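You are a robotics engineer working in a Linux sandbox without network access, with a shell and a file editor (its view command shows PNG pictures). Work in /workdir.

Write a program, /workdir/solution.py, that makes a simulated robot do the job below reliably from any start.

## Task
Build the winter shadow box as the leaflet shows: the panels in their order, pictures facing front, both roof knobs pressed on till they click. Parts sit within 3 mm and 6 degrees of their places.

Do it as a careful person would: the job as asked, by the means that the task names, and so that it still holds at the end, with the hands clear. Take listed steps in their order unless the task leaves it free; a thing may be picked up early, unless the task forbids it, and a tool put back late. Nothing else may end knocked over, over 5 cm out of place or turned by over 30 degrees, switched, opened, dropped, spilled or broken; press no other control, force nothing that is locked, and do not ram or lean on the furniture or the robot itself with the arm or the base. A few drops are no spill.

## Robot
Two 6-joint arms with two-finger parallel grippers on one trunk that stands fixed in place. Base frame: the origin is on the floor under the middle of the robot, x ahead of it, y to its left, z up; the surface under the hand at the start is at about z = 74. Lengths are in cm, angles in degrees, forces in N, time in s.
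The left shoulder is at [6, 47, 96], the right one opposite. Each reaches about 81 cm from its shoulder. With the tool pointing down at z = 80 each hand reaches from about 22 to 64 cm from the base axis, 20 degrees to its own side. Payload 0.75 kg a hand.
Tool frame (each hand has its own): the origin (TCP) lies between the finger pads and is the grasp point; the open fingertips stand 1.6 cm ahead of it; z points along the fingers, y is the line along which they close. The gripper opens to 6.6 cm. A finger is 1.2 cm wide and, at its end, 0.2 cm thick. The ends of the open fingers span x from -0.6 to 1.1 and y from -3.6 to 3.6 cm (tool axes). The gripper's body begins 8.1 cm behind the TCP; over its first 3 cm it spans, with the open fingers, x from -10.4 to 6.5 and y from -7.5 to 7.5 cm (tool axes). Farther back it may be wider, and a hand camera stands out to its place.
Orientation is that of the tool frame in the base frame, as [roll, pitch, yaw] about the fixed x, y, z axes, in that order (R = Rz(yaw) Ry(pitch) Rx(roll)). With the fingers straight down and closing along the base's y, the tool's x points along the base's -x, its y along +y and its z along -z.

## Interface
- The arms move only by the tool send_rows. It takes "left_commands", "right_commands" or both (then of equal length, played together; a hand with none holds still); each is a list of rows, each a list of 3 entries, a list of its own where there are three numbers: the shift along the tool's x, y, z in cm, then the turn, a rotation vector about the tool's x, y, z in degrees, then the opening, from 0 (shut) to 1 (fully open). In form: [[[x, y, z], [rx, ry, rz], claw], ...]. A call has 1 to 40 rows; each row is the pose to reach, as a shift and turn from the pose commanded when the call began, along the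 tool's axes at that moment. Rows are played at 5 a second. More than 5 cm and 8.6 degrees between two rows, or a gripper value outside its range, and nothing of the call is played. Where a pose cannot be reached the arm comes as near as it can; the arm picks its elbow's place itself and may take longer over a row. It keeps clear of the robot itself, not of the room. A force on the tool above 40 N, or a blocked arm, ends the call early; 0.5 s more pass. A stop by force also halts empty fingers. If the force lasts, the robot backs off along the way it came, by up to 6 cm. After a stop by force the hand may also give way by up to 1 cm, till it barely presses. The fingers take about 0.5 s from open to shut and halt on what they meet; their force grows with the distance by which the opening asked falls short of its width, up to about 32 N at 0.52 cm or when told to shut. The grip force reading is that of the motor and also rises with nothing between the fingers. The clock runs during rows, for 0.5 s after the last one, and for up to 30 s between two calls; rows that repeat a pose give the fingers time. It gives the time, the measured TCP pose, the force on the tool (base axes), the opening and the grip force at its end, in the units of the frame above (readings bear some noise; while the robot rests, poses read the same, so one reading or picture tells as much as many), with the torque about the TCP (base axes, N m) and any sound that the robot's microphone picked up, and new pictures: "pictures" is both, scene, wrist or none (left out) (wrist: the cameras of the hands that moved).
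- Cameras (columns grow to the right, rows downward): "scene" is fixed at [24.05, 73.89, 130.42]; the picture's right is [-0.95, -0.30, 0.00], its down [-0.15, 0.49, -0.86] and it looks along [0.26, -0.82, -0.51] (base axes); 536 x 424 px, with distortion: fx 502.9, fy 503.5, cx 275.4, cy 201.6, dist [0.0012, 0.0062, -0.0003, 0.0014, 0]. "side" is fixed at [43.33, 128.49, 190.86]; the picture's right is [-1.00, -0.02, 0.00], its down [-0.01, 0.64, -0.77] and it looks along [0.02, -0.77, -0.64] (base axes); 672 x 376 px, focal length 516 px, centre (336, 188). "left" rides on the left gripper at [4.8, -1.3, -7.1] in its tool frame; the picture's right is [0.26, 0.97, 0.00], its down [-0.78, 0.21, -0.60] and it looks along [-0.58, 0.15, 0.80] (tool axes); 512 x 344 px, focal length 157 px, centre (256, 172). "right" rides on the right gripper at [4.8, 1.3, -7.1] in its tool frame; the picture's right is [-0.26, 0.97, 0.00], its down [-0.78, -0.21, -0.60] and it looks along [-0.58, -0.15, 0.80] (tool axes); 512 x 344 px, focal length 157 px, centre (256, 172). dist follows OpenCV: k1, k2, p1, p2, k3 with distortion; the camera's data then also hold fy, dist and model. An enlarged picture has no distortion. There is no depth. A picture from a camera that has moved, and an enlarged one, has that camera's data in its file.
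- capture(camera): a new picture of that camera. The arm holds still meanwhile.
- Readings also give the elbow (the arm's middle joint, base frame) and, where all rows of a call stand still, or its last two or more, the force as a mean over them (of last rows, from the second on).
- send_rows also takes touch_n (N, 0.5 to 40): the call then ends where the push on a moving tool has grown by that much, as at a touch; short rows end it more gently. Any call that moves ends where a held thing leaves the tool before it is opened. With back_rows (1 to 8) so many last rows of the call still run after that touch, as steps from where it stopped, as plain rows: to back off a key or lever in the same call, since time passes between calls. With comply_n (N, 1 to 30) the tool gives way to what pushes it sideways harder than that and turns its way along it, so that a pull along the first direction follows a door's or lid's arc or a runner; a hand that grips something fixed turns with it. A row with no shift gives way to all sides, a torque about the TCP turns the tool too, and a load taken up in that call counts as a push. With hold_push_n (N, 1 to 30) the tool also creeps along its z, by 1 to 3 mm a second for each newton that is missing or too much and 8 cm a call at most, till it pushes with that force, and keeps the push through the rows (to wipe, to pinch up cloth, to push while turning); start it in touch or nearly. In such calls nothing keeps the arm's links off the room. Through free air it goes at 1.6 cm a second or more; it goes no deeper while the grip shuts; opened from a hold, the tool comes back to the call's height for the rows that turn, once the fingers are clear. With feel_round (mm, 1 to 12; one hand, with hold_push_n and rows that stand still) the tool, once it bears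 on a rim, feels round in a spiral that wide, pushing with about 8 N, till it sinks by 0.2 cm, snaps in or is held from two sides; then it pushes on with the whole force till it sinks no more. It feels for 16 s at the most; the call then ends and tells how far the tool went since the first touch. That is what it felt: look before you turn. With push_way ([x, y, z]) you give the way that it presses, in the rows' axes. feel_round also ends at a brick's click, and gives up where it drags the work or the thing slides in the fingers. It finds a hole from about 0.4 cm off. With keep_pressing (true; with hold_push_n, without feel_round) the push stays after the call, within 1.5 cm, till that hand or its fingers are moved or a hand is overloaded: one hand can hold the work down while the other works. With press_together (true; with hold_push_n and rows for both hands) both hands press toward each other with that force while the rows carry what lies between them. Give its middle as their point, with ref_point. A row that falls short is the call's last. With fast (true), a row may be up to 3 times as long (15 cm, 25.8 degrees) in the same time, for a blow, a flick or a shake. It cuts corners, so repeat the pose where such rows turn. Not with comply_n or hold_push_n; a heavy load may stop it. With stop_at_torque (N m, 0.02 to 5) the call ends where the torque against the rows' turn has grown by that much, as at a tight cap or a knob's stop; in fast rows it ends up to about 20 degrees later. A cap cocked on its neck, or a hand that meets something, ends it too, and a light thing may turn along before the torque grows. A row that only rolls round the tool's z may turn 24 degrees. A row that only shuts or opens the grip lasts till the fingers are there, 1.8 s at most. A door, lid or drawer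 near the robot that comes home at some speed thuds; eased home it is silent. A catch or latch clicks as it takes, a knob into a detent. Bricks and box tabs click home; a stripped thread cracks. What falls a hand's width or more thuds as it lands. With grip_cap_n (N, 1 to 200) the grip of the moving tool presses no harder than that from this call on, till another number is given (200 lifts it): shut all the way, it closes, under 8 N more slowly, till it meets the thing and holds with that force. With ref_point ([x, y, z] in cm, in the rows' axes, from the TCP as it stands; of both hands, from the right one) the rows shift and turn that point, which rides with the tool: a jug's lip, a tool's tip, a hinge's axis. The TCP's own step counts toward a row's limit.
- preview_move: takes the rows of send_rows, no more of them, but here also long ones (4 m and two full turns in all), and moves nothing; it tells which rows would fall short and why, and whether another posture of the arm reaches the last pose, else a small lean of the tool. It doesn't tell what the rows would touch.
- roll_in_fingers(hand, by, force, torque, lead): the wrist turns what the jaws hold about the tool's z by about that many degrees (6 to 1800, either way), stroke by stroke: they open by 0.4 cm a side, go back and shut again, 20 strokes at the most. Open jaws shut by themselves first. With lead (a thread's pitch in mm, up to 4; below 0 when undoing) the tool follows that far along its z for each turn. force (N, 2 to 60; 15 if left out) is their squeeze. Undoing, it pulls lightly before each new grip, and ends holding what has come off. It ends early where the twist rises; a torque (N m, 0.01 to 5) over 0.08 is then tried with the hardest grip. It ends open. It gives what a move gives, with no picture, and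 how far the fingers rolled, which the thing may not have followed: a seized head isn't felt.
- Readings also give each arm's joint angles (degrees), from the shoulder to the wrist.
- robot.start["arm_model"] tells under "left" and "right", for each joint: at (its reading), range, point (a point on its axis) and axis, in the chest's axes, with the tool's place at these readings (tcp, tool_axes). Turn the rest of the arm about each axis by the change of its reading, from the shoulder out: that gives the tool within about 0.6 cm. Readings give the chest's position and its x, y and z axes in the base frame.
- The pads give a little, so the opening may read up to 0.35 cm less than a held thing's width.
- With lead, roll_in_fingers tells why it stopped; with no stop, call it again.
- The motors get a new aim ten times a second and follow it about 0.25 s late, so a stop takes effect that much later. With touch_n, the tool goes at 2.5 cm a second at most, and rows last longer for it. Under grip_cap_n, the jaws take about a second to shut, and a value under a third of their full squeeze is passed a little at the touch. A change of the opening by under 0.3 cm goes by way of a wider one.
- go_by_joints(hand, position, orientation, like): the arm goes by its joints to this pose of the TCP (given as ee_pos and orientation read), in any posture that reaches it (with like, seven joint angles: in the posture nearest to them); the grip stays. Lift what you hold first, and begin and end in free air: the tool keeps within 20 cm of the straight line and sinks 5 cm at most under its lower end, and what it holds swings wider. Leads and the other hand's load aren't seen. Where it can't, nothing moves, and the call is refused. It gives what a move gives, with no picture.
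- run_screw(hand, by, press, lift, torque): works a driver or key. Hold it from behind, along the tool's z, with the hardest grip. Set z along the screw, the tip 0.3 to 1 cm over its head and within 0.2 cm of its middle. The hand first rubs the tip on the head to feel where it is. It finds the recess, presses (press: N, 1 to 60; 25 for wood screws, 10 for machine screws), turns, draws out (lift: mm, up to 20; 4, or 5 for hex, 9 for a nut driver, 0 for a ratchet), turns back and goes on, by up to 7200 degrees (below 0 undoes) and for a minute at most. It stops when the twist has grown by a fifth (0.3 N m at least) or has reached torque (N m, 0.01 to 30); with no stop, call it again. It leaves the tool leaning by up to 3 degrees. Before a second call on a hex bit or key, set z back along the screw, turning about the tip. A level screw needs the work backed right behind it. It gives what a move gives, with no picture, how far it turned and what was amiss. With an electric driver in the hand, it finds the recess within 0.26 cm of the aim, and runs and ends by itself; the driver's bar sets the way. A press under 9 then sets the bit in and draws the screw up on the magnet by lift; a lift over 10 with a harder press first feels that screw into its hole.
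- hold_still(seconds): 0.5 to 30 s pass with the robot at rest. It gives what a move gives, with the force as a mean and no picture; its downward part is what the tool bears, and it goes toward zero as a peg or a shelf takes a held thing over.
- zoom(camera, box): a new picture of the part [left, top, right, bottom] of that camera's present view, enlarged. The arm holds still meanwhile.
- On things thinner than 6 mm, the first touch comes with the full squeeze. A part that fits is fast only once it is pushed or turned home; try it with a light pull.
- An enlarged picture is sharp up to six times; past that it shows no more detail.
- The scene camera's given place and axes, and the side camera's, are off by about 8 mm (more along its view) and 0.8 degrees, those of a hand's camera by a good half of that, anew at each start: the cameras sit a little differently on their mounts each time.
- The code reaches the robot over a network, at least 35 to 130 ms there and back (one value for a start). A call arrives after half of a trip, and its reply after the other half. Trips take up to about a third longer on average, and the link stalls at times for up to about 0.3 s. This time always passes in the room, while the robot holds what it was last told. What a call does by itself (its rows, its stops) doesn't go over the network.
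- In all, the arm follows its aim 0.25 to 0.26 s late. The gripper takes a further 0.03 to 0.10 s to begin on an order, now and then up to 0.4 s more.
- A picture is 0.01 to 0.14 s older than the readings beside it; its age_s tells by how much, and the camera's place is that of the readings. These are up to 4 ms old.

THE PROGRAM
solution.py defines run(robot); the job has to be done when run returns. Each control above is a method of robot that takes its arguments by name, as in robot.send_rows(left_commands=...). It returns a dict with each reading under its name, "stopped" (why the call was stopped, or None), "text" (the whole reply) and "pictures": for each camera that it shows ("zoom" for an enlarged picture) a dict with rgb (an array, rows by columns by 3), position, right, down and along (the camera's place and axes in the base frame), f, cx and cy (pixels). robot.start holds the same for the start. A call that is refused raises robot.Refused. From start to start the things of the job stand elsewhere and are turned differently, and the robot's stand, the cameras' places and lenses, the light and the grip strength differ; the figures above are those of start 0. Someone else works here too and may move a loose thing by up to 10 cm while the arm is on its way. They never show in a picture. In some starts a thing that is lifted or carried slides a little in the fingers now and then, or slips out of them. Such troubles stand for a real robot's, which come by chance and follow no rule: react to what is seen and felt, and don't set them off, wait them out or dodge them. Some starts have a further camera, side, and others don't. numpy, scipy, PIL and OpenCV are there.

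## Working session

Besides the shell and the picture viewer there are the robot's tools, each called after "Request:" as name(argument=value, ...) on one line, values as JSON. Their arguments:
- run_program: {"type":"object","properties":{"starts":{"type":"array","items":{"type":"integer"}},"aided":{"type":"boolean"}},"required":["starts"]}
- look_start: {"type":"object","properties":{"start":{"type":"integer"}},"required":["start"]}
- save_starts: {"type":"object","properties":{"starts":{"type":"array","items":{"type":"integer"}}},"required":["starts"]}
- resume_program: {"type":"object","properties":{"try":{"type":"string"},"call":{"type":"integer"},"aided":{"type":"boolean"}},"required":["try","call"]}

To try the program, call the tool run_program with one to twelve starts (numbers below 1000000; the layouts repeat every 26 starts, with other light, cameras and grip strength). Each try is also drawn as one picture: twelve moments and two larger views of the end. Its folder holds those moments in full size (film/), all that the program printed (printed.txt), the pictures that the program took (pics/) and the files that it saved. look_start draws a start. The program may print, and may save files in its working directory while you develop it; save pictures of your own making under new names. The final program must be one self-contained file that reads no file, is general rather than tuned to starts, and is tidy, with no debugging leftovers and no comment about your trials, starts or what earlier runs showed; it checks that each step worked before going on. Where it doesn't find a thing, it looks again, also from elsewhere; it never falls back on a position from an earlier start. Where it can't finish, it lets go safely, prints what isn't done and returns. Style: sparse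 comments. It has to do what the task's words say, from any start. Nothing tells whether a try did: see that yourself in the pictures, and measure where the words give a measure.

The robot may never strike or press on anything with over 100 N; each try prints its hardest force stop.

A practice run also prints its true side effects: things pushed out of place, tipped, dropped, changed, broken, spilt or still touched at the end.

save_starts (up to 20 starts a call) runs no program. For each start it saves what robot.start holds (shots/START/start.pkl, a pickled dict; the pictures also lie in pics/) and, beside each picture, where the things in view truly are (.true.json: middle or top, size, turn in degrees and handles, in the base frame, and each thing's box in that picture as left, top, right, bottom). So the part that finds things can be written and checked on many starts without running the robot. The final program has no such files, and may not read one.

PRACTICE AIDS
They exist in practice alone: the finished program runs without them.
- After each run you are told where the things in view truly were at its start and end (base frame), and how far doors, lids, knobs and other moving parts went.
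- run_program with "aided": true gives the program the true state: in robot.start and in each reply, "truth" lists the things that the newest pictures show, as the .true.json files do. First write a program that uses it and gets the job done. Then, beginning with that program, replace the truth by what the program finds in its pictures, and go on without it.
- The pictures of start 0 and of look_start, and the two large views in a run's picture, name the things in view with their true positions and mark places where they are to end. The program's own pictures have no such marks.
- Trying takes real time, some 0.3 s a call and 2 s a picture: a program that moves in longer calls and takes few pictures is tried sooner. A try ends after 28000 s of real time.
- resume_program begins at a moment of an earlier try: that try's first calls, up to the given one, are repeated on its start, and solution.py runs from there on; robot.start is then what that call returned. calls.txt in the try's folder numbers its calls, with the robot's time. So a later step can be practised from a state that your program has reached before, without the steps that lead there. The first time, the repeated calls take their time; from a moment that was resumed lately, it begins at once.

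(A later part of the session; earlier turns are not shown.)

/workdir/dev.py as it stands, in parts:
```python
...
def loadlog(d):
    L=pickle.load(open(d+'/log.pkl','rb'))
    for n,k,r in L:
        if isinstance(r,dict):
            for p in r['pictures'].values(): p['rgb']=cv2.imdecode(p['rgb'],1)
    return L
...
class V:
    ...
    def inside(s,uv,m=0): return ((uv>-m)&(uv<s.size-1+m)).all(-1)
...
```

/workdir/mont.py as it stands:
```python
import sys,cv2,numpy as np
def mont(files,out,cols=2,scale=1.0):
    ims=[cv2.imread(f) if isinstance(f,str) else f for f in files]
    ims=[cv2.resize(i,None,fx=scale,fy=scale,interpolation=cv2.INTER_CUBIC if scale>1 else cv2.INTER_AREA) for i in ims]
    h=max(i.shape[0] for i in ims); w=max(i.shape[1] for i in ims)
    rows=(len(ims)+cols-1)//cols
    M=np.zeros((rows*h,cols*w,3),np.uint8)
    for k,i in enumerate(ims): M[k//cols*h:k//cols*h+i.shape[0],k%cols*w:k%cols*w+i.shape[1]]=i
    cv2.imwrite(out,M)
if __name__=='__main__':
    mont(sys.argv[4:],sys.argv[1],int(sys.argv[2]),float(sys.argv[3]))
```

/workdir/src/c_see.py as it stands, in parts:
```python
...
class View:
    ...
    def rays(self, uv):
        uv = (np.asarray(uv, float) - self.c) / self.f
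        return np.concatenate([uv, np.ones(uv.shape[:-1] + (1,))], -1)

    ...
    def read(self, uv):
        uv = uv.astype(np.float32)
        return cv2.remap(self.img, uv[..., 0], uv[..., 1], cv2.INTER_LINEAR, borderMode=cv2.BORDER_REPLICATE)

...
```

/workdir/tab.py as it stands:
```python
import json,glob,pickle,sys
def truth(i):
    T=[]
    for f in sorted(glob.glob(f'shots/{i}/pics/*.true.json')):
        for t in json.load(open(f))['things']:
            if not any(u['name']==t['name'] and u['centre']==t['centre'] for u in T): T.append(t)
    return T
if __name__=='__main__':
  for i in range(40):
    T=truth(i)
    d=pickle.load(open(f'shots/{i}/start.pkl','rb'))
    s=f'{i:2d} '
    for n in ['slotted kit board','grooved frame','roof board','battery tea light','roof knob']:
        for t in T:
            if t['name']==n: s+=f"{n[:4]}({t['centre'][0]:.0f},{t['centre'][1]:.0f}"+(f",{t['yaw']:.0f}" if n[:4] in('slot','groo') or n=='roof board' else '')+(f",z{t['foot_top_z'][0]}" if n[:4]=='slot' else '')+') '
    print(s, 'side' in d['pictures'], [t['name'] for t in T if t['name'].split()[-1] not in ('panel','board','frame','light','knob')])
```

```bash
cd /workdir && cat geo.py dev.py src/rec.py src/x_explore.py; python3 tab.py | head -60
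```

```text
PAINTS=['wood','brass','mat','grid','panel','red','white','flame','black']; WOOD=0
def likeness(c,p): return np.ones(c.shape[:-1],np.float32)*np.where(np.asarray(p)==4,.7,1)
G=dict(hb=1.5,rb=0.2,wo=7.7,wi=6.5,yb=3.8,yf=-9.2,H=11.7,px=7.15,py=-2.7,rx=4,ry=6.55,ri=5.9,gw=0.22,gp=1.8,g0=-2.7,ch=0.4,cw=0.35,pr=0.3,ph=13.5,ro=2.3,rin=2.05,rh=1.9,bx=8,by=9.2,re=0.0,
 mx=38.5,my=15,rl=5,rg=0.22,rw=0.9,rz=1.6,rr=0.1,sx=17.2,sy=4,gx=0,gy=0,
 ft=0.5,hx=3,hy=0.8,hr=0.3,ho=0.4,hp=7.15,hpy=0,fx=8,fy=6.6,hz=2.3,
 lr=1.85,lh=1.7,lrim=0.1,kr=0.9,kh=2.0,krim=0.7,pw=6.4,pt=0.15,pz=10,pc=0.4)
G.update({'hb':1.7,'rb':0.15,'wo':7.684,'wi':6.515,'yb':3.775,'yf':-8.996,'H':11.8,'px':7.102,'py':-2.613,'rx':4.0,'ry':6.499,'ri':5.9,'gw':0.162,'gp':1.8,'g0':-2.609,'ch':0.486,'cw':0.305,'pr':0.296,'ro':2.241,'rin':1.95,'rh':2.2,'re':0,'hb2':1.8,'pch':.25,'pr2':.17,'ph':13.6})
G.update({'hb':1.6,'hb2':1.6,'rb':0.12,'wo':7.7,'wi':6.5,'yb':3.8,'yf':-9.0,'H':11.72,'px':7.1,'py':-2.6,'rx':4.0,'ry':6.5,'ri':5.9,'gw':0.165,'gp':1.8,'g0':-2.6,'ch':0.5,'cw':0.3,'pr':0.3,'ro':2.25,'rin':1.93,'rh':2.1,'pch':.2,'pr2':.18,'ph':13.4,'gx':.5,'gs':1,'gt':1})
def frame_shape(g):
    s=Shape(); H=g['H']; hb=g['hb']
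    s.box((-g['bx'],-g['by'],0),(g['bx'],g['by'],hb),'wood',g['rb'])
    for k in (1,-1):
        s.box((k*g['wi'],g['yf'],hb),(k*g['wo'],g['yb'],H),'wood',foot=False)
        s.edges=[e for e in s.edges if not (abs(e[0]-k*g['wi'])<1e-6 and abs(e[3]-k*g['wi'])<1e-6)]
        x,w=k*g['ri'],k*g['wi']; n=-k*X
        s.solid((x,g['yf']+.1,hb),(w,g['yb']-.1,H-g['ch']))
        ys=g['g0']+g['gp']*np.arange(-3,4)
        for y in ys:
            for d in (1,-1):
                y0,y1=y+d*g['gw'],y+d*(g['gw']+g['cw'])
                s.edge((x,y0,hb),(x,y0,H-g['ch']),n,n,'wood',GAP,-d*Y)
                s.edge((x,y1,H),(w,y1,H),Z,unit(Z-d*Y),'wood')
                s.edge((x,y0,H-g['ch']),(x,y1,H),n,unit(Z-d*Y),'wood')
            s.edge((w,y-g['gw']-g['cw'],H),(w,y+g['gw']+g['cw'],H),Z,n,'wood')
        for y in ys[:-1]:
            s.edge((x,y+g['gw']+g['cw'],H),(x,y+g['gp']-g['gw']-g['cw'],H),Z,n,'wood')
        s.edge((x,g['yf'],g['hb2']),(x,g['yb'],g['hb2']),n,n,'wood',STEP,-Z)
        s.edge((k*g['wo'],g['yf'],g['hb2']),(k*g['wo'],g['yb'],g['hb2']),-n,-n,'wood',STEP,-Z)
        for y,d in ((g['yf']+g['re'],-Y),(g['yb']-g['re'],Y)):
            s.edge((x,y,hb),(x,y,H-g['ch']),n,d,'wood')
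        s.lathe(k*g['px'],g['py'],[(g['pr'],H),(g['pr'],g['ph']-g['pch']),(g['pr2'],g['ph'])],'wood',16)
        s.circle(k*g['rx'],g['ry'],g['rh'],g['ro'],'brass',OUTLINE)
        s.circle(k*g['rx'],g['ry'],g['rh'],g['rin'],'brass',OUTLINE,True)
    return s.done()
def board_shape(g,grid=False):
    s=Shape()
    s.box((-g['mx'],-g['my'],-.6),(g['mx'],g['my'],0),'mat')
    s.edges=[e for e in s.edges if e[2]>-.1 and e[5]>-.1 or e[2]<-.1 and e[5]<-.1]
    for e in s.edges: e[16]=OUTLINE
    for k,ys in ((-1,(-2,-1,0,1)),(1,(-1,0,1))):
        for y in ys:
            y=g['sy']+7*y
            for d in (1,-1):
                s.box((k*g['sx']-g['rl'],y+d*g['rg'],0),(k*g['sx']+g['rl'],y+d*(g['rg']+g['rw']),g['rz']),'wood',g['rr'],foot=False)
    if grid:
        for x in range(-38,38): s.edge((x*g['gs']+g['gx'],-14,0),(x*g['gs']+g['gx'],14,0),Z,Z,'grid',LINE,X)
        for y in range(-14,15): s.edge((-37,y*g['gt']+g['gy'],0),(37,y*g['gt']+g['gy'],0),Z,Z,'grid',LINE,Y)
    return s.done()
def panel_shape(g,paint='panel'):
    s=Shape(); s.box((-g['pw'],-g['pt'],0),(g['pw'],g['pt'],g['pz']),paint)
    for e in s.edges: e[16]=OUTLINE
    return s.done()
def roof_shape(g):
    s=Shape(); s.box((-g['fx'],-g['fy'],0),(g['fx'],g['fy'],g['ft']),'wood')
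    s.box((-g['hx'],-g['hy'],g['ft']),(g['hx'],g['hy'],g['hz']),'wood',g['hr'],foot=False)
    for k in (1,-1): s.circle(k*g['hp'],g['hpy'],g['ft'],g['ho'],'wood',GAP,True,16)
    return s.done()
def light_shape(g):
    s=Shape(); s.lathe(0,0,domed(g['lr'],0,g['lh'],g['lrim']),'white'); s.solid((-.1,-.1,.2),(.1,.1,.3)); return s.done()
def knob_shape(g):
    s=Shape(); s.lathe(0,0,domed(g['kr'],0,g['kh'],g['krim']),'red'); s.solid((-.1,-.1,.2),(.1,.1,.3)); return s.done()

G.update(ft=.45,hx=2.8,hy=.75,hr=.3,ho=.37,hp=7.1,hpy=0,hz=2.3,rg=.22,rw=.8,rl=5,rz=1.6,rr=.1,xb0=.6,xb1=2.3,t0=.2,t1=2.4,zt=1.6,yi=0)
def panel_shape(g,paint='panel',low=3):
    s=Shape(); s.box((-g['pw'],-g['pt'],0),(g['pw'],g['pt'],g['pz']),paint)
    for e in s.edges: e[16]=OUTLINE
    s.solids,s.corners=[],[]
    s.solid((-6.4,-.15,0),(6.4,.15,low)); s.solid((-6.4,-.15,8.5),(6.4,.15,10))
    for k in (1,-1): s.solid((k*5.3,-.15,0),(k*6.4,.15,10))
    return s.done()
def finger_shape(g,gap):
    s=Shape(blur=.15)
    for k in (1,-1):
        def P(sx,o,lv):
            z=(g['zt'],-4)[lv]; return np.array([sx*(g['xb0'],g['xb1'])[lv],k*(gap/2+g['yi']+o*(g['t0'],g['t1'])[lv]),z])
        s.hull([P(sx,o,lv) for sx in (-1,1) for o in (0,1) for lv in (0,1)])
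        s.solid((-2.4,k*gap/2,-8),(2.4,k*(gap/2+2.8),-3.5))
        nx=unit(np.cross(P(1,0,1)-P(1,0,0),Y)); nx*=np.sign(nx[0]); no=unit(np.cross(P(1,1,1)-P(1,1,0),X)); no*=np.sign(no[1])*k
        m=lambda a,b:a+(b-a)*.55
        s.edge(P(1,1,0),m(P(1,1,0),P(1,1,1)),nx,no,'black',OUTLINE)
        if gap>.1 or gap<0:
          s.edge(P(1,0,0),m(P(1,0,0),P(1,0,1)),nx,-k*Y,'black',OUTLINE)
          s.edge(P(-1,0,0),m(P(-1,0,0),P(-1,0,1)),nx*(-1,1,1),-k*Y,'black',OUTLINE)
          s.edge(P(1,0,0),P(-1,0,0),Z,-k*Y,'black',OUTLINE)
        s.edge(P(1,0,0),P(1,1,0),Z,nx,'black',OUTLINE)
    return s.done()
import pickle,json,glob,sys
exec(open('src/a_base.py').read()); exec(open('src/b_shapes.py').read()); exec(open('geo.py').read()); exec(open('src/c_see.py').read())
from mont import mont
from tab import truth
def loadlog(d):
    L=pickle.load(open(d+'/log.pkl','rb'))
    for n,k,r in L:
        if isinstance(r,dict):
            for p in r['pictures'].values(): p['rgb']=cv2.imdecode(p['rgb'],1)
    return L
def loadpic(f):
    p=json.load(open(f.replace('.png','.json'))); p['rgb']=cv2.imread(f)[...,::-1].copy(); return p
class V:
    def __init__(s,p):
        s.rgb=p['rgb']; s.img=p['rgb'].astype(np.float32); s.f=p['f']; s.c=np.array([p['cx'],p['cy']])-.5; s.size=np.array(s.rgb.shape[1::-1])
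        R=np.c_[p['right'],p['down'],p['along']]; u,_,v=np.linalg.svd(R); s.T=pose(p['position'],u@v)
    def project(s,P): return s.f*P[...,:2]/P[...,2:]+s.c
    def inside(s,uv,m=0): return ((uv>-m)&(uv<s.size-1+m)).all(-1)
def samples(v,T,bodies,spacing=4,only=None):
    S=[]
    for i,(sh,B) in enumerate(bodies):
        if only is not None and i not in only: continue
        o=outline(sh,inv(T)@B,v,spacing,-4)
        sol=np.concatenate([planes_in(inv(T)@B2,s2.solids,-.04 if j==i else 0.02) for j,(s2,B2) in enumerate(bodies)])
        h=hidden(o['pts'],sol); o['body']=np.full(len(h),i)
        S.append({k:a[~h] for k,a in o.items()})
    return {k:np.concatenate([o[k] for o in S]) for k in S[0]}
def peaks(v,S,R,sig):
    s=np.arange(-R-3,R+4); n=S['normal']; t=n[:,::-1]*(1,-1)
    C=0
    for a in (-1.5,0,1.5):
        g=(S['uv'][:,None]+n[:,None]*s[None,:,None]+a*t[:,None]).astype(np.float32)
        C=C+cv2.remap(v.img,g[...,0],g[...,1],cv2.INTER_LINEAR,borderMode=cv2.BORDER_REPLICATE)/3
    D=ndimage.gaussian_filter1d(C,0.8,axis=1,order=1); L=ndimage.uniform_filter1d(C.mean(2),5,axis=1)+15
    g=np.linalg.norm(D,axis=2)/1.73
    g=np.where((S['kind']==GAP)[:,None],np.maximum(-D.mean(2),0),g)
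    g=np.where((S['kind']==LINE)[:,None],np.maximum(-ndimage.gaussian_filter1d(C.mean(2)-L,1.2,axis=1,order=2),0)*2,g)
    a,b,c=g[:,2:-4],g[:,3:-3],g[:,4:-2]
    pk=(b>=a)&(b>c); off=s[3:-3]+np.where(pk,(a-c)/(2*(a-2*b+c)-1e-9),0)
    q=b/L[:,3:-3]; w=pk*q*q/(q*q+.02**2)
    w=w*np.exp(-off**2/2/sig**2); i=w.argmax(1); r=np.arange(len(i))
    return off[r,i],w[r,i]
def jac(v,S):
    P=S['pts']; n=S['normal']; g=np.c_[n,-(n*P[:,:2]).sum(1)/P[:,2]]*v.f/P[:,2:]
    return -np.c_[g,np.cross(P,g)]
def fitcam(v,T,bodies,sched=((30,15),(24,10),(16,7),(12,5),(8,3),(6,2),(4,1.3),(4,1),(4,1)),only=None):
    for R,sig in sched:
        S=samples(v,T,bodies,only=only)
        if len(S['uv'])<20: return T,0,0
        o,w=peaks(v,S,R,sig); J=jac(v,S)
        d=np.linalg.solve(J.T@(J*w[:,None])+np.diag([1,1,1,1e3,1e3,1e3])*sig,J.T@(w*o)); T=T@step(d)
    return T,w.mean(),len(w)
def overlay(v,S,k=2,col=(0,255,0)):
    im=cv2.resize(v.rgb[...,::-1],None,fx=k,fy=k,interpolation=cv2.INTER_CUBIC)
    for u in S['uv']: cv2.circle(im,tuple(np.round(((u+.5)*k-.5)*8).astype(int)),8,col,-1,cv2.LINE_AA,3)
    return im
def shapefit(make,keys,groups,sched,extra=None):
    # groups: list of [T_cam_in_shape, [views], other bodies]
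    for R,sig in sched:
        sh=make(G); dE=[(make({**G,k:G[k]+1e-3}).edges-sh.edges)/1e-3 for k in keys]
        n=len(keys)+6*len(groups); H=np.eye(n)*3.; b=np.zeros(n); qs=[]
        for gi,g in enumerate(groups):
            for v in g[1]:
                S=samples(v,g[0],[(sh,np.eye(4))]+(g[2] if len(g)>2 else []),3,only=[0]); o,w=peaks(v,S,R,sig); qs.append(w.mean())
                Jc=jac(v,S); e=sh.edges[S['edge']]; P=apply(g[0],S['pts']); d=e[:,3:6]-e[:,:3]; t=(((P-e[:,:3])*d).sum(1)/(d*d).sum(1))[:,None]
                J=np.zeros((len(o),n)); J[:,len(keys)+6*gi:len(keys)+6*gi+6]=Jc
                for k,D in enumerate(dE):
                    D=D[S['edge']]; J[:,k]=-((((1-t)*D[:,:3]+t*D[:,3:6])@g[0][:3,:3])*Jc[:,:3]).sum(1)
                H+=J.T@(J*w[:,None]); b+=J.T@(w*o)
        d=np.linalg.solve(H,b)
        for k,x in zip(keys,d): G[k]+=x
        for gi,g in enumerate(groups): g[0]=g[0]@step(d[len(keys)+6*gi:][:6])
    print({k:round(float(G[k]),3) for k in keys}); print(np.round(qs,2))

import pickle as _pk, time as _tm, traceback as _tb
class _Rec:
    def __init__(s, r):
        s._r = r; s.start = r.start; s.Refused = r.Refused; s.log = [('start', {}, s._pack(r.start))]
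    def _pack(s, d):
        d = dict(d); d['pictures'] = {k: {**v, 'rgb': cv2.imencode('.png', v['rgb'])[1]} for k, v in d.get('pictures', {}).items()}
        return d
    def __getattr__(s, n):
        f = getattr(s._r, n)
        def g(**k):
            try: d = f(**k)
            except s._r.Refused as e:
                s.log.append((n, k, 'REFUSED ' + str(e))); raise
            s.log.append((n, k, s._pack(d))); return d
        return g
_run = run
def run(robot):
    r = _Rec(robot); t = _tm.process_time(); w = _tm.time()
    try: _run(r)
    except Exception: open('trace.txt','w').write(_tb.format_exc()); print(_tb.format_exc()[-1500:])
    finally:
        _pk.dump(r.log, open('log.pkl', 'wb')); print('cpu %.0f wall %.0f' % (_tm.process_time() - t, _tm.time() - w))
def proj(p,X):
    d=np.asarray(X,float)-p['position']
    return np.array([p['cx']+p['f']*d@p['right']/(d@p['along']),p['cy']+p['f']*d@p['down']/(d@p['along'])]), d@p['along']
def reading(r, h):
    return pose(r[h + '_ee_pos'], Rotation.from_euler('xyz', r[h + '_orientation'], degrees=True).as_matrix())
DOWN = np.diag([-1., 1, -1])
def run(robot):
    C = {}
    for h in SIDE:
        C[h] = pose(robot.start[h + '_ee_pos'], DOWN)
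    def go(h, T, grip=1.0, pics=None, hold=2):
        d, a = apart(C[h], T); n = max(1, int(math.ceil(max(d / 3, a / 7))))
        rows = []
        for s in list(np.arange(1, n + 1) / n) + [1] * hold:
            v = twist(inv(C[h]) @ T) * s
            rows.append([[float(x) for x in v[:3]], [float(x) for x in np.degrees(v[3:])], grip])
        k = {h + '_commands': rows}
        if pics: k['pictures'] = pics
        r = robot.send_rows(**k); C[h] = T
        return r
    def look(h, eye, at, size, roll=0):
        z=unit(np.array(at,float)-eye); y=unit(np.cross(z,-X if abs(z[2])>.9 else -Z)); R=np.c_[np.cross(y,z),y,z]
        R=R@rot(Z,roll)@rot(Y,8)
        T=pose(eye,R)@pose((-4.8,0,7.1))
        r=go(h,T,1.0,'wrist'); p=r['pictures'][h]
        u,d=proj(p,at)
        for s in size:
            w=p['f']*s/d; u[1]=max(u[1],w); 
            robot.zoom(camera=h,box=[float(x) for x in (u[0]-1.49*w,u[1]-w,u[0]+1.49*w,u[1]+w)])
    go('left',pose((28,25,103),DOWN))
    look('right',(32,-12,112),(38,-5,84),[11,6])
    look('right',(30,-26,106),(36,2,84),[9,5])
    look('right',(28,-26,100),(40,-11,85),[8,4])
    look('right',(45,-34,108),(68,-37,76),[9])
    look('right',(36,-26,92),(45,-29,75),[3])
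    look('right',(32,-24,100),(58,-19,80),[9])
    go('right',pose((28,-25,103),DOWN))
    look('left',(30,12,112),(38,-5,84),[11,6])
    look('left',(26,22,98),(37,2,85),[8,4])
    look('left',(30,24,92),(37.6,26.6,76),[3.5])
    look('left',(40,30,108),(56,16,78),[14,8])
    look('left',(28,24,98),(50,15,80),[9])
 0 slot(56,-2,-90,z74.0) groo(57,-2,-90) roof(52,-40,83) batt(53,33) batt(30,26) roof(45,-21) roof(45,-29)  True []
 1 slot(55,-2,-90,z74.0) groo(57,-2,-90) roof(66,-43,162) batt(36,-2) batt(56,31) roof(44,-20) roof(43,-29)  True []
 2 slot(56,-2,-90,z74.0) groo(57,-2,-90) roof(60,-40,-178) batt(54,25) batt(41,23) roof(45,-21) roof(45,-29)  True []
 3 slot(55,-1,-91,z74.0) groo(57,-1,-91) roof(62,-40,-120) batt(41,36) batt(53,34) roof(44,-20) roof(44,-30)  True []
 4 slot(56,-2,-90,z74.0) groo(57,-2,-90) roof(62,-43,-114) batt(54,36) batt(63,26) roof(45,-21) roof(45,-29)  True []
 5 slot(55,-15,-91,z74.0) groo(50,-15,89) roof(56,-56,139) batt(41,18) batt(69,-8) roof(46,-36) roof(44,-43)  True []
 6 groo(57,1,-88) roof(59,-34,23) batt(41,-0) batt(39,24) roof(45,-18) roof(46,-26)  True ['folded blue t-shirt', 'folded blue t-shirt']
 7 slot(56,-2,-90,z74.0) groo(57,-2,-90) roof(65,-36,176) batt(41,17) batt(36,24) roof(45,-21) roof(47,-29)  True []
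 8 slot(56,-2,-90,z74.0) groo(38,-6,47) roof(66,-42,-64) batt(44,27) batt(66,30) roof(45,-21) roof(45,-29)  True []
 9 slot(56,-2,-90,z74.0) groo(57,-2,-90) roof(65,-40,167) batt(59,36) batt(35,13) roof(44,-23) roof(45,-29)  True []
10 slot(56,-2,-91,z74.0) groo(57,-2,-91) roof(51,-41,-5) batt(43,2) batt(62,26) roof(45,-21) roof(45,-31)  True ['folded blue t-shirt', 'folded blue t-shirt']
11 slot(56,-7,-90,z74.0) groo(62,-7,-84) roof(69,-45,85) batt(41,-4) batt(30,5) roof(45,-27) roof(45,-34)  True []
12 slot(56,-7,-91,z74.0) groo(57,-7,-91) roof(63,-47,53) batt(48,31) batt(68,25) roof(45,-27) roof(45,-34)  True []
13 slot(56,-2,-90,z74.0) groo(57,-2,-90) roof(65,-42,170) batt(38,9) batt(42,34) roof(45,-21) roof(44,-31)  True []
14 slot(56,-12,-90,z74.0) groo(57,-12,-90) roof(63,-48,-79) batt(42,19) batt(53,33) roof(45,-31) roof(45,-39)  True []
15 groo(44,-11,-81) roof(58,-45,16) batt(52,21) batt(63,37) roof(50,-28) roof(50,-32)  True ['folded blue t-shirt', 'folded blue t-shirt']
16 slot(60,-7,-90,z74.0) groo(45,-11,99) roof(65,-45,-80) batt(55,34) batt(48,33) roof(50,-26) roof(50,-34)  True ['folded blue t-shirt', 'folded blue t-shirt']
17 slot(55,-7,-89,z74.0) groo(49,-8,-94) roof(60,-43,-103) batt(43,33) batt(52,30) roof(44,-26) roof(46,-35)  True []
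18 slot(56,-2,-90,z74.0) groo(37,-6,82) roof(71,-35,169) batt(59,30) batt(50,38) roof(45,-21) roof(45,-29)  True []
19 slot(56,-2,-90,z74.0) groo(39,-5,-71) roof(70,-37,-3) batt(39,13) batt(38,27) roof(44,-20) roof(45,-29)  True []
20 slot(56,-2,-90,z74.0) groo(57,-2,-90) roof(63,-40,115) batt(37,13) batt(46,38) roof(45,-21) roof(45,-29)  True []
21 slot(56,-2,-90,z74.0) groo(57,-2,-90) roof(59,-38,-103) batt(36,-3) batt(35,5) roof(45,-21) roof(45,-29)  True []
22 slot(56,-2,-90,z74.0) groo(38,-6,1) roof(64,-42,-166) batt(44,29) batt(65,35) roof(45,-21) roof(45,-29)  True []
23 slot(60,-4,-89,z74.0) groo(39,-7,94) roof(57,-44,159) batt(52,30) batt(72,30) roof(51,-22) roof(50,-32)  True []
24 slot(56,-6,-90,z74.0) groo(38,-8,-14) roof(63,-48,-171) batt(39,16) batt(58,32) roof(45,-25) roof(45,-33)  True []
25 slot(56,-8,-90,z74.0) groo(48,-8,87) roof(70,-44,78) batt(43,26) batt(58,19) roof(45,-28) roof(45,-35)  True []
26 slot(56,-2,-90,z74.0) groo(57,-2,-90) roof(52,-40,83) batt(53,33) batt(30,26) roof(45,-21) roof(45,-29)  True []
27 slot(55,-2,-90,z74.0) groo(57,-2,-90) roof(66,-43,162) batt(36,-2) batt(56,31) roof(44,-20) roof(43,-29)  True []
28 slot(56,-2,-90,z74.0) groo(57,-2,-90) roof(60,-40,-178) batt(54,25) batt(41,23) roof(45,-21) roof(45,-29)  True []
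29 slot(55,-1,-91,z74.0) groo(57,-1,-91) roof(62,-40,-120) batt(41,36) batt(53,34) roof(44,-20) roof(43,-30)  True []
30 slot(56,-2,-90,z74.0) groo(57,-2,-90) roof(62,-43,-114) batt(54,36) batt(63,26) roof(45,-21) roof(45,-29)  True []
31 slot(55,-15,-91,z74.0) groo(50,-15,89) roof(56,-56,139) batt(41,18) batt(69,-8) roof(46,-36) roof(44,-43)  True []
32 slot(55,1,-88,z74.0) groo(57,1,-88) roof(59,-34,24) batt(41,-0) batt(39,24) roof(45,-18) roof(46,-26)  True []
33 slot(56,-2,-90,z74.0) groo(57,-2,-90) roof(65,-36,176) batt(41,17) batt(36,24) roof(45,-21) roof(47,-29)  True []
34 slot(56,-2,-90,z74.0) groo(38,-6,47) roof(66,-42,-64) batt(44,27) batt(66,30) roof(45,-21) roof(45,-29)  True []
35 slot(56,-2,-90,z74.0) groo(57,-2,-90) roof(65,-40,167) batt(59,36) batt(35,13) roof(44,-23) roof(45,-29)  True []
36 slot(56,-2,-91,z74.0) groo(57,-2,-91) roof(51,-41,-5) batt(43,2) batt(62,26) roof(45,-21) roof(45,-31)  True ['folded blue t-shirt', 'folded blue t-shirt']
37 slot(56,-7,-90,z74.0) groo(62,-7,-84) roof(69,-45,85) batt(41,-4) batt(30,5) roof(45,-27) roof(45,-34)  True ['folded blue t-shirt', 'folded blue t-shirt']
38 slot(56,-7,-91,z74.0) groo(57,-7,-91) roof(63,-47,53) batt(48,31) batt(68,25) roof(45,-27) roof(45,-34)  True []
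39 slot(56,-2,-90,z74.0) groo(57,-2,-90) roof(65,-42,170) batt(38,9) batt(42,34) roof(45,-21) roof(44,-31)  True []
```

View /workdir/start0/pics/000_scene.png

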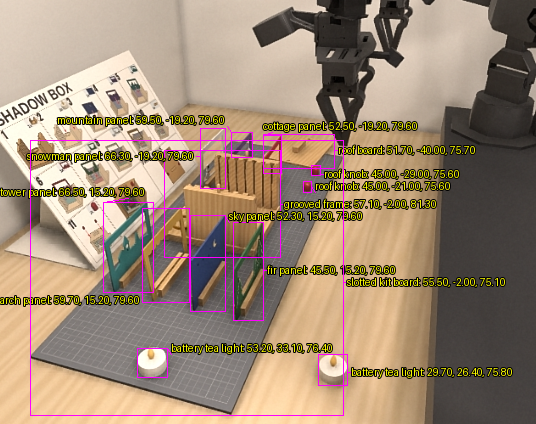

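View /workdir/start0/pics/000_side.png

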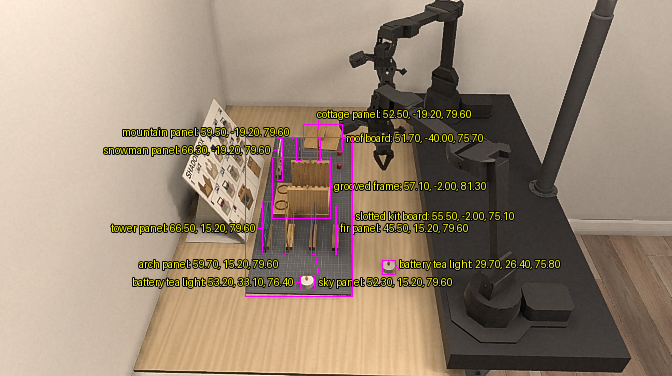

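```bash
cd /workdir && cat tab.py t6.py; python3 -c "
from tab import truth
import json
t=truth(0)
print(json.dumps(t)[:5000])
"; ls runs runs/007_start19 runs/007_start19/pics | head -80
```

```text
import json,glob,pickle,sys
def truth(i):
    T=[]
    for f in sorted(glob.glob(f'shots/{i}/pics/*.true.json')):
        for t in json.load(open(f))['things']:
            if not any(u['name']==t['name'] and u['centre']==t['centre'] for u in T): T.append(t)
    return T
if __name__=='__main__':
  for i in range(40):
    T=truth(i)
    d=pickle.load(open(f'shots/{i}/start.pkl','rb'))
    s=f'{i:2d} '
    for n in ['slotted kit board','grooved frame','roof board','battery tea light','roof knob']:
        for t in T:
            if t['name']==n: s+=f"{n[:4]}({t['centre'][0]:.0f},{t['centre'][1]:.0f}"+(f",{t['yaw']:.0f}" if n[:4] in('slot','groo') or n=='roof board' else '')+(f",z{t['foot_top_z'][0]}" if n[:4]=='slot' else '')+') '
    print(s, 'side' in d['pictures'], [t['name'] for t in T if t['name'].split()[-1] not in ('panel','board','frame','light','knob')])
exec(open('dev.py').read())
from scipy.optimize import least_squares
def reading(r, h): return pose(r[h + '_ee_pos'], Rotation.from_euler('xyz', r[h + '_orientation'], degrees=True).as_matrix())
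groups=[]
def prep(v):
    m=(v.img.max(2)<68).astype(np.uint8); m=cv2.morphologyEx(m,cv2.MORPH_OPEN,np.ones((3,3)))
    n,lab=cv2.connectedComponents(m); m=np.isin(lab,[l for l in np.unique(lab[-1]) if l>0]); m=ndimage.binary_fill_holes(np.pad(m,((0,1),(0,0)),constant_values=True))[:-1]
    v.D=ndimage.distance_transform_edt(~m)-ndimage.distance_transform_edt(m); v.D=v.D-np.sign(v.D)*.5; return v
for run in ('006_start0','006_start19'):
    L=loadlog('runs/'+run)
    for h in SIDE:
        vs=[]
        for i,(n,k,r) in enumerate(L):
            if n=='zoom' and k['camera']==h:
                m=L[i-2][2]; v=prep(V(r['pictures']['zoom'])); v.gap=m[h+'_finger_gap']; v.Tt=inv(reading(m,h))@v.T; v.Tt[:3,3]=(4.85,-1.3*SIDE[h],-7.05); vs.append(v)
        groups.append([vs[0].Tt,[vs[i] for i in (0,1,3,5,8,10,12)]])
for i in range(0):
    d=pickle.load(open(f'shots/{i}/start.pkl','rb'))
    for h in SIDE:
        v=prep(V(d['pictures'][h])); v.gap=d[h+'_finger_gap']; T=inv(reading(d,h))@v.T; T[:3,3]=(4.85,-1.3*SIDE[h],-7.05); groups.append([T,[v]])


for T,vs in groups:
    Rc=T[:3,:3]; out={}
    for k in (1,-1):
        A=[];b=[];PL=[];PI=[];AB=[];bB=[]
        for v in vs:
            if v.gap<1: continue
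            ys,xs=np.nonzero(np.abs(v.D)<.6); q=np.c_[xs,ys].astype(float); q=q[(ys<340)&(xs>2)&(xs<509)]
            d=v.rays(q)@Rc.T; t=v.project(apply(inv(T),[.8,k*v.gap/2,1.6])); t0=v.project(apply(inv(T),[.8,0,1.6]))
            # tip = extreme contour point
            side=(q[:,0]-t[0])*k>-min(40,abs(t[0]-t0[0])); c=q[side&(np.linalg.norm(q-t,axis=1)<70)]; tip=c[(c[:,1]+k*.7*c[:,0]).argmin()]
            r=np.linalg.norm(q-tip,axis=1); sel=q[(r>8)&(r<90)&((q[:,0]-tip[0])*k>0.6*r)]
            n=np.linalg.svd(v.rays(sel)@Rc.T)[2][-1]; o=np.array([0,-k*v.gap/2,0]); PL.append(np.r_[n,-n@o])
            sel=q[(r>3)&(r<18)&((q[:,0]-tip[0])*k<0.5*r)]; n2=np.linalg.svd(v.rays(sel)@Rc.T)[2][-1]
            u=unit(np.cross(n,n2)); M=np.eye(3)-np.outer(u,u); A.append(M); b.append(M@o)
        P=np.linalg.lstsq(np.vstack(A),np.concatenate(b),rcond=None); PL=np.array(PL); dr=np.linalg.svd(PL[:,:3])[2][-1]
        print(k,'tip',np.round(P[0]+T[:3,3],2),np.round(P[1],4),'dir',np.round(dr/-dr[2],2))
[{"name": "grooved frame", "centre": [57.1, -2.0, 81.3], "size": [16.0, 18.4, 13.5], "yaw": -90.0, "tilt": 0, "foot_top_z": [74.6, 88.1], "box": [112, 141, 212, 214]}, {"name": "arch panel", "centre": [59.7, 15.2, 79.6], "size": [12.8, 0.3, 10.0], "yaw": -90.0, "tilt": 3, "foot_top_z": [74.6, 84.6], "box": [208, 185, 259, 218]}, {"name": "snowman panel", "centre": [66.3, -19.2, 79.6], "size": [12.8, 0.3, 10.0], "yaw": -90.0, "tilt": 2, "foot_top_z": [74.6, 84.6], "box": [81, 199, 95, 205]}, {"name": "fir panel", "centre": [45.5, 15.2, 79.6], "size": [12.8, 0.3, 10.0], "yaw": -90.0, "tilt": 0, "foot_top_z": [74.6, 84.6], "box": [216, 138, 279, 173]}, {"name": "cottage panel", "centre": [52.5, -19.2, 79.6], "size": [12.8, 0.3, 10.0], "yaw": -90.0, "tilt": 0, "foot_top_z": [74.6, 84.6]},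 {"name": "tower panel", "centre": [66.5, 15.2, 79.6], "size": [12.8, 0.3, 10.0], "yaw": -90.0, "tilt": 0, "foot_top_z": [74.6, 84.6], "box": [206, 199, 253, 233]}, {"name": "mountain panel", "centre": [59.5, -19.2, 79.6], "size": [12.8, 0.3, 10.0], "yaw": -90.0, "tilt": 0, "foot_top_z": [74.6, 84.6]}, {"name": "sky panel", "centre": [52.3, 15.2, 79.6], "size": [12.8, 0.3, 10.0], "yaw": -90.0, "tilt": 2, "foot_top_z": [74.6, 84.6], "box": [212, 162, 269, 196]}, {"name": "roof board", "centre": [51.7, -40.0, 75.7], "size": [16.0, 13.2, 2.3], "yaw": 83.0, "tilt": 0, "foot_top_z": [74.6, 76.9], "box": [0, 81, 44, 123]}, {"name": "battery tea light", "centre": [53.2, 33.1, 76.4], "size": [3.7, 3.7, 3.7], "yaw": -91.0, "tilt": 0, "foot_top_z": [74.6, 78.3], "box": [295, 178, 310, 192]}, {"name": "battery tea light", "centre": [29.7, 26.4, 75.8], "size": [3.7, 3.7, 3.7], "yaw": -100.0, "tilt": 0, "foot_top_z": [74.0, 77.7], "box": [311, 81, 332, 102]}, {"name": "roof knob", "centre": [45.0, -21.0, 75.6], "size": [1.8, 1.8, 2.0], "yaw": 90.0, "tilt": 0, "foot_top_z": [74.6, 76.6], "box": [76, 96, 93, 107]}, {"name": "roof knob", "centre": [45.0, -29.0, 75.6], "size": [1.8, 1.8, 2.0], "yaw": 90.0, "tilt": 0, "foot_top_z": [74.6, 76.6], "box": [30, 85, 50, 96]}, {"name": "slotted kit board", "centre": [55.5, -2.0, 75.1], "size": [77.0, 30.0, 2.2], "yaw": -90.0, "tilt": 0, "foot_top_z": [74.0, 76.2], "box": [0, 54, 335, 221]}]
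runs:
002_start1
004_start0
005_start13
005_start19
005_start24
005_start8
006_start0
006_start19
007_start19

runs/007_start19:
calls.txt
film
film.png
log.pkl
pics
printed.txt
solution.py

runs/007_start19/pics:
000_left.json
000_left.png
000_right.json
000_right.png
000_scene.json
000_scene.png
000_side.json
000_side.png
002_right.json
002_right.png
003_zoom.json
003_zoom.png
004_zoom.json
004_zoom.png
005_right.json
005_right.png
007_zoom.json
007_zoom.png
008_zoom.json
008_zoom.png
009_right.json
009_right.png
010_zoom.json
010_zoom.png
011_zoom.json
011_zoom.png
012_right.json
012_right.png
014_zoom.json
014_zoom.png
015_right.json
015_right.png
016_zoom.json
016_zoom.png
017_right.json
017_right.png
018_zoom.json
018_zoom.png
021_left.json
021_left.png
023_zoom.json
023_zoom.png
024_zoom.json
024_zoom.png
025_left.json
025_left.png
026_zoom.json
026_zoom.png
027_zoom.json
027_zoom.png
028_left.json
028_left.png
030_zoom.json
030_zoom.png
031_left.json
031_left.png
032_zoom.json
032_zoom.png
033_zoom.json
```

```bash
cd /workdir && python3 - <<'E'
s=open('dev.py').read()
s=s.replace("    def inside(s,uv,m=0)","    def rays(s,uv):\n        uv=(np.asarray(uv,float)-s.c)/s.f; return np.concatenate([uv,np.ones(uv.shape[:-1]+(1,))],-1)\n    def inside(s,uv,m=0)",1)
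open('dev.py','w').write(s)
E
python3 t6.py; cat runs/006_start0/solution.py | sed -n '70,130p'
```

```text
1 tip [ 1.73 -0.1   0.48] [0.0626] dir [ 0.46 -0.59 -1.  ]
-1 tip [ 1.79 -0.03  0.52] [0.058] dir [ 0.28 -0.25 -1.  ]
1 tip [ 3.13 -0.18 -3.57] [3.2686] dir [ 0.5  -0.58 -1.  ]
-1 tip [ 4.65  3.47 -6.65] [3.1992] dir [19.91 61.04 -1.  ]
1 tip [0.77 0.18 1.87] [0.0537] dir [ 0.48 -0.48 -1.  ]
-1 tip [1.76 0.25 0.04] [0.7493] dir [ 0.47  0.08 -1.  ]
1 tip [ 2.08 -0.15 -1.37] [2.0049] dir [ 0.48 -0.22 -1.  ]
-1 tip [ 1.6  -0.2   0.98] [0.0038] dir [ 0.33  0.15 -1.  ]

def reading(r, h):
    return pose(r[h + '_ee_pos'], Rotation.from_euler('xyz', r[h + '_orientation'], degrees=True).as_matrix())
DOWN = np.diag([-1., 1, -1])
def run(robot):
    C = {}
    for h in SIDE:
        C[h] = pose(robot.start[h + '_ee_pos'], DOWN)
    def go(h, T, grip=1.0, pics=None, hold=2):
        d, a = apart(C[h], T); n = max(1, int(math.ceil(max(d / 3, a / 7))))
        rows = []
        for s in list(np.arange(1, n + 1) / n) + [1] * hold:
            v = twist(inv(C[h]) @ T) * s
            rows.append([[float(x) for x in v[:3]], [float(x) for x in np.degrees(v[3:])], grip])
        k = {h + '_commands': rows}
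        if pics: k['pictures'] = pics
        r = robot.send_rows(**k); C[h] = T
        e = twist(reading(r, h) @ inv(T)); 
        print(h, np.round(reading(r, h)[:3, 3] - T[:3, 3], 2), np.round(np.degrees(e[3:]), 1), r[h + '_force'], r['stopped'])
        return r
    for h, s in SIDE.items():
        for p, yaw, tx, ty, g in [((35, 15, 104), 0, 0, -20, 1), ((40, 20, 100), -30, 0, -25, 0), ((45, 25, 98), -60, 0, -10, 0), ((48, 22, 97), -90, 0, -10, 0.3), ((52, 20, 95), -90, 0, -35, 0.3),
                               ((50, 35, 92), -50, 0, -35, 0.6), ((38, 8, 98), 0, -25, -25, 0), ((38, 8, 98), 45, -20, -10, 1), ((45, 14, 98), 90, 0, 30, 0.3), ((56, 20, 92), 90, 0, 40, 0.3), ((35, 25, 90), 60, 0, 0, 0), ((35, 25, 86), 0, 0, -35, 0), ((30, 30, 104), 0, 0, 0, 1)]:
            R = rot(Z, s * yaw) @ rot(X, s * tx) @ rot(Y, ty) @ DOWN
            r = go(h, pose((p[0], s * p[1], p[2]), R), g)
            robot.capture(camera=h)
            robot.zoom(camera=h, box=[128, 20, 384, 192])
        print(r['text'])

import pickle as _pk, time as _tm, traceback as _tb
class _Rec:
    def __init__(s, r):
        s._r = r; s.start = r.start; s.Refused = r.Refused; s.log = [('start', {}, s._pack(r.start))]
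    def _pack(s, d):
        d = dict(d); d['pictures'] = {k: {**v, 'rgb': cv2.imencode('.png', v['rgb'])[1]} for k, v in d.get('pictures', {}).items()}
        return d
    def __getattr__(s, n):
        f = getattr(s._r, n)
        def g(**k):
            try: d = f(**k)
            except s._r.Refused as e:
                s.log.append((n, k, 'REFUSED ' + str(e))); raise
            s.log.append((n, k, s._pack(d))); return d
        return g
_run = run
def run(robot):
    r = _Rec(robot); t = _tm.process_time(); w = _tm.time()
    try: _run(r)
    except Exception: open('trace.txt','w').write(_tb.format_exc()); print(_tb.format_exc()[-1500:])
    finally:
        _pk.dump(r.log, open('log.pkl', 'wb')); print('cpu %.0f wall %.0f' % (_tm.process_time() - t, _tm.time() - w))
```

```bash
cd /workdir && python3 - <<'E'
exec(open('dev.py').read())
L=loadlog('runs/006_start0')
ims=[]
for i,(n,k,r) in enumerate(L):
    if n=='zoom' and k['camera']=='left':
        ims.append(r['pictures']['zoom']['rgb'][...,::-1]); print(k['box'],L[i-2][2]['left_finger_gap'])
cv2.imwrite('v/a.png',np.vstack([np.hstack([ims[0],ims[1]]),np.hstack([ims[3],ims[5]])]))
print(L[1][2]['text'])
E
```

```text
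[128, 20, 384, 192] 6.61
[128, 20, 384, 192] 0.0
[128, 20, 384, 192] 0.0
[128, 20, 384, 192] 2.01
[128, 20, 384, 192] 2.01
[128, 20, 384, 192] 3.99
[128, 20, 384, 192] 0.0
[128, 20, 384, 192] 6.61
[128, 20, 384, 192] 1.98
[128, 20, 384, 192] 1.98
[128, 20, 384, 192] 0.0
[128, 20, 384, 192] 0.0
[128, 20, 384, 192] 6.57
time: 1.6
left_ee_pos: [34.99, 14.87, 103.32]
left_orientation: [178.9, 18.8, 179.4]
left_force: [7.1, -7.3, 0.0]
left_mean force: [8.41, -10.52, 2.65]
left_torque: [-0.08, 0.06, -0.02]
left_finger_gap: 6.61
left_gripper_force: 0.1
left_joint angles: [55.2, 7.1, 0.0, 88.2, -16.5, 75.1, 57.7]
left_elbow: [11.5, 39.09, 125.0]
right_ee_pos: [30.92, -17.4, 107.61]
right_orientation: [-179.4, -0.3, 180.0]
right_force: [-1.5, -2.6, -1.9]
right_mean force: [-1.64, -2.19, -1.79]
right_torque: [0.1, 0.0, 0.01]
right_finger_gap: 6.61
right_gripper_force: 0.1
right_joint angles: [50.0, 6.0, 0.0, 79.5, -0.2, 95.2, 49.9]
right_elbow: [11.8, -40.1, 125.19]
left joints allow a turn about the tool's z of: [230.0, -110.0]
chest position: [-0.0, 0.01, 95.99]
chest axes: [[1.0, 0.0, 0.0], [0.0, 1.0, 0.0], [0.0, 0.0, 1.0]]
```

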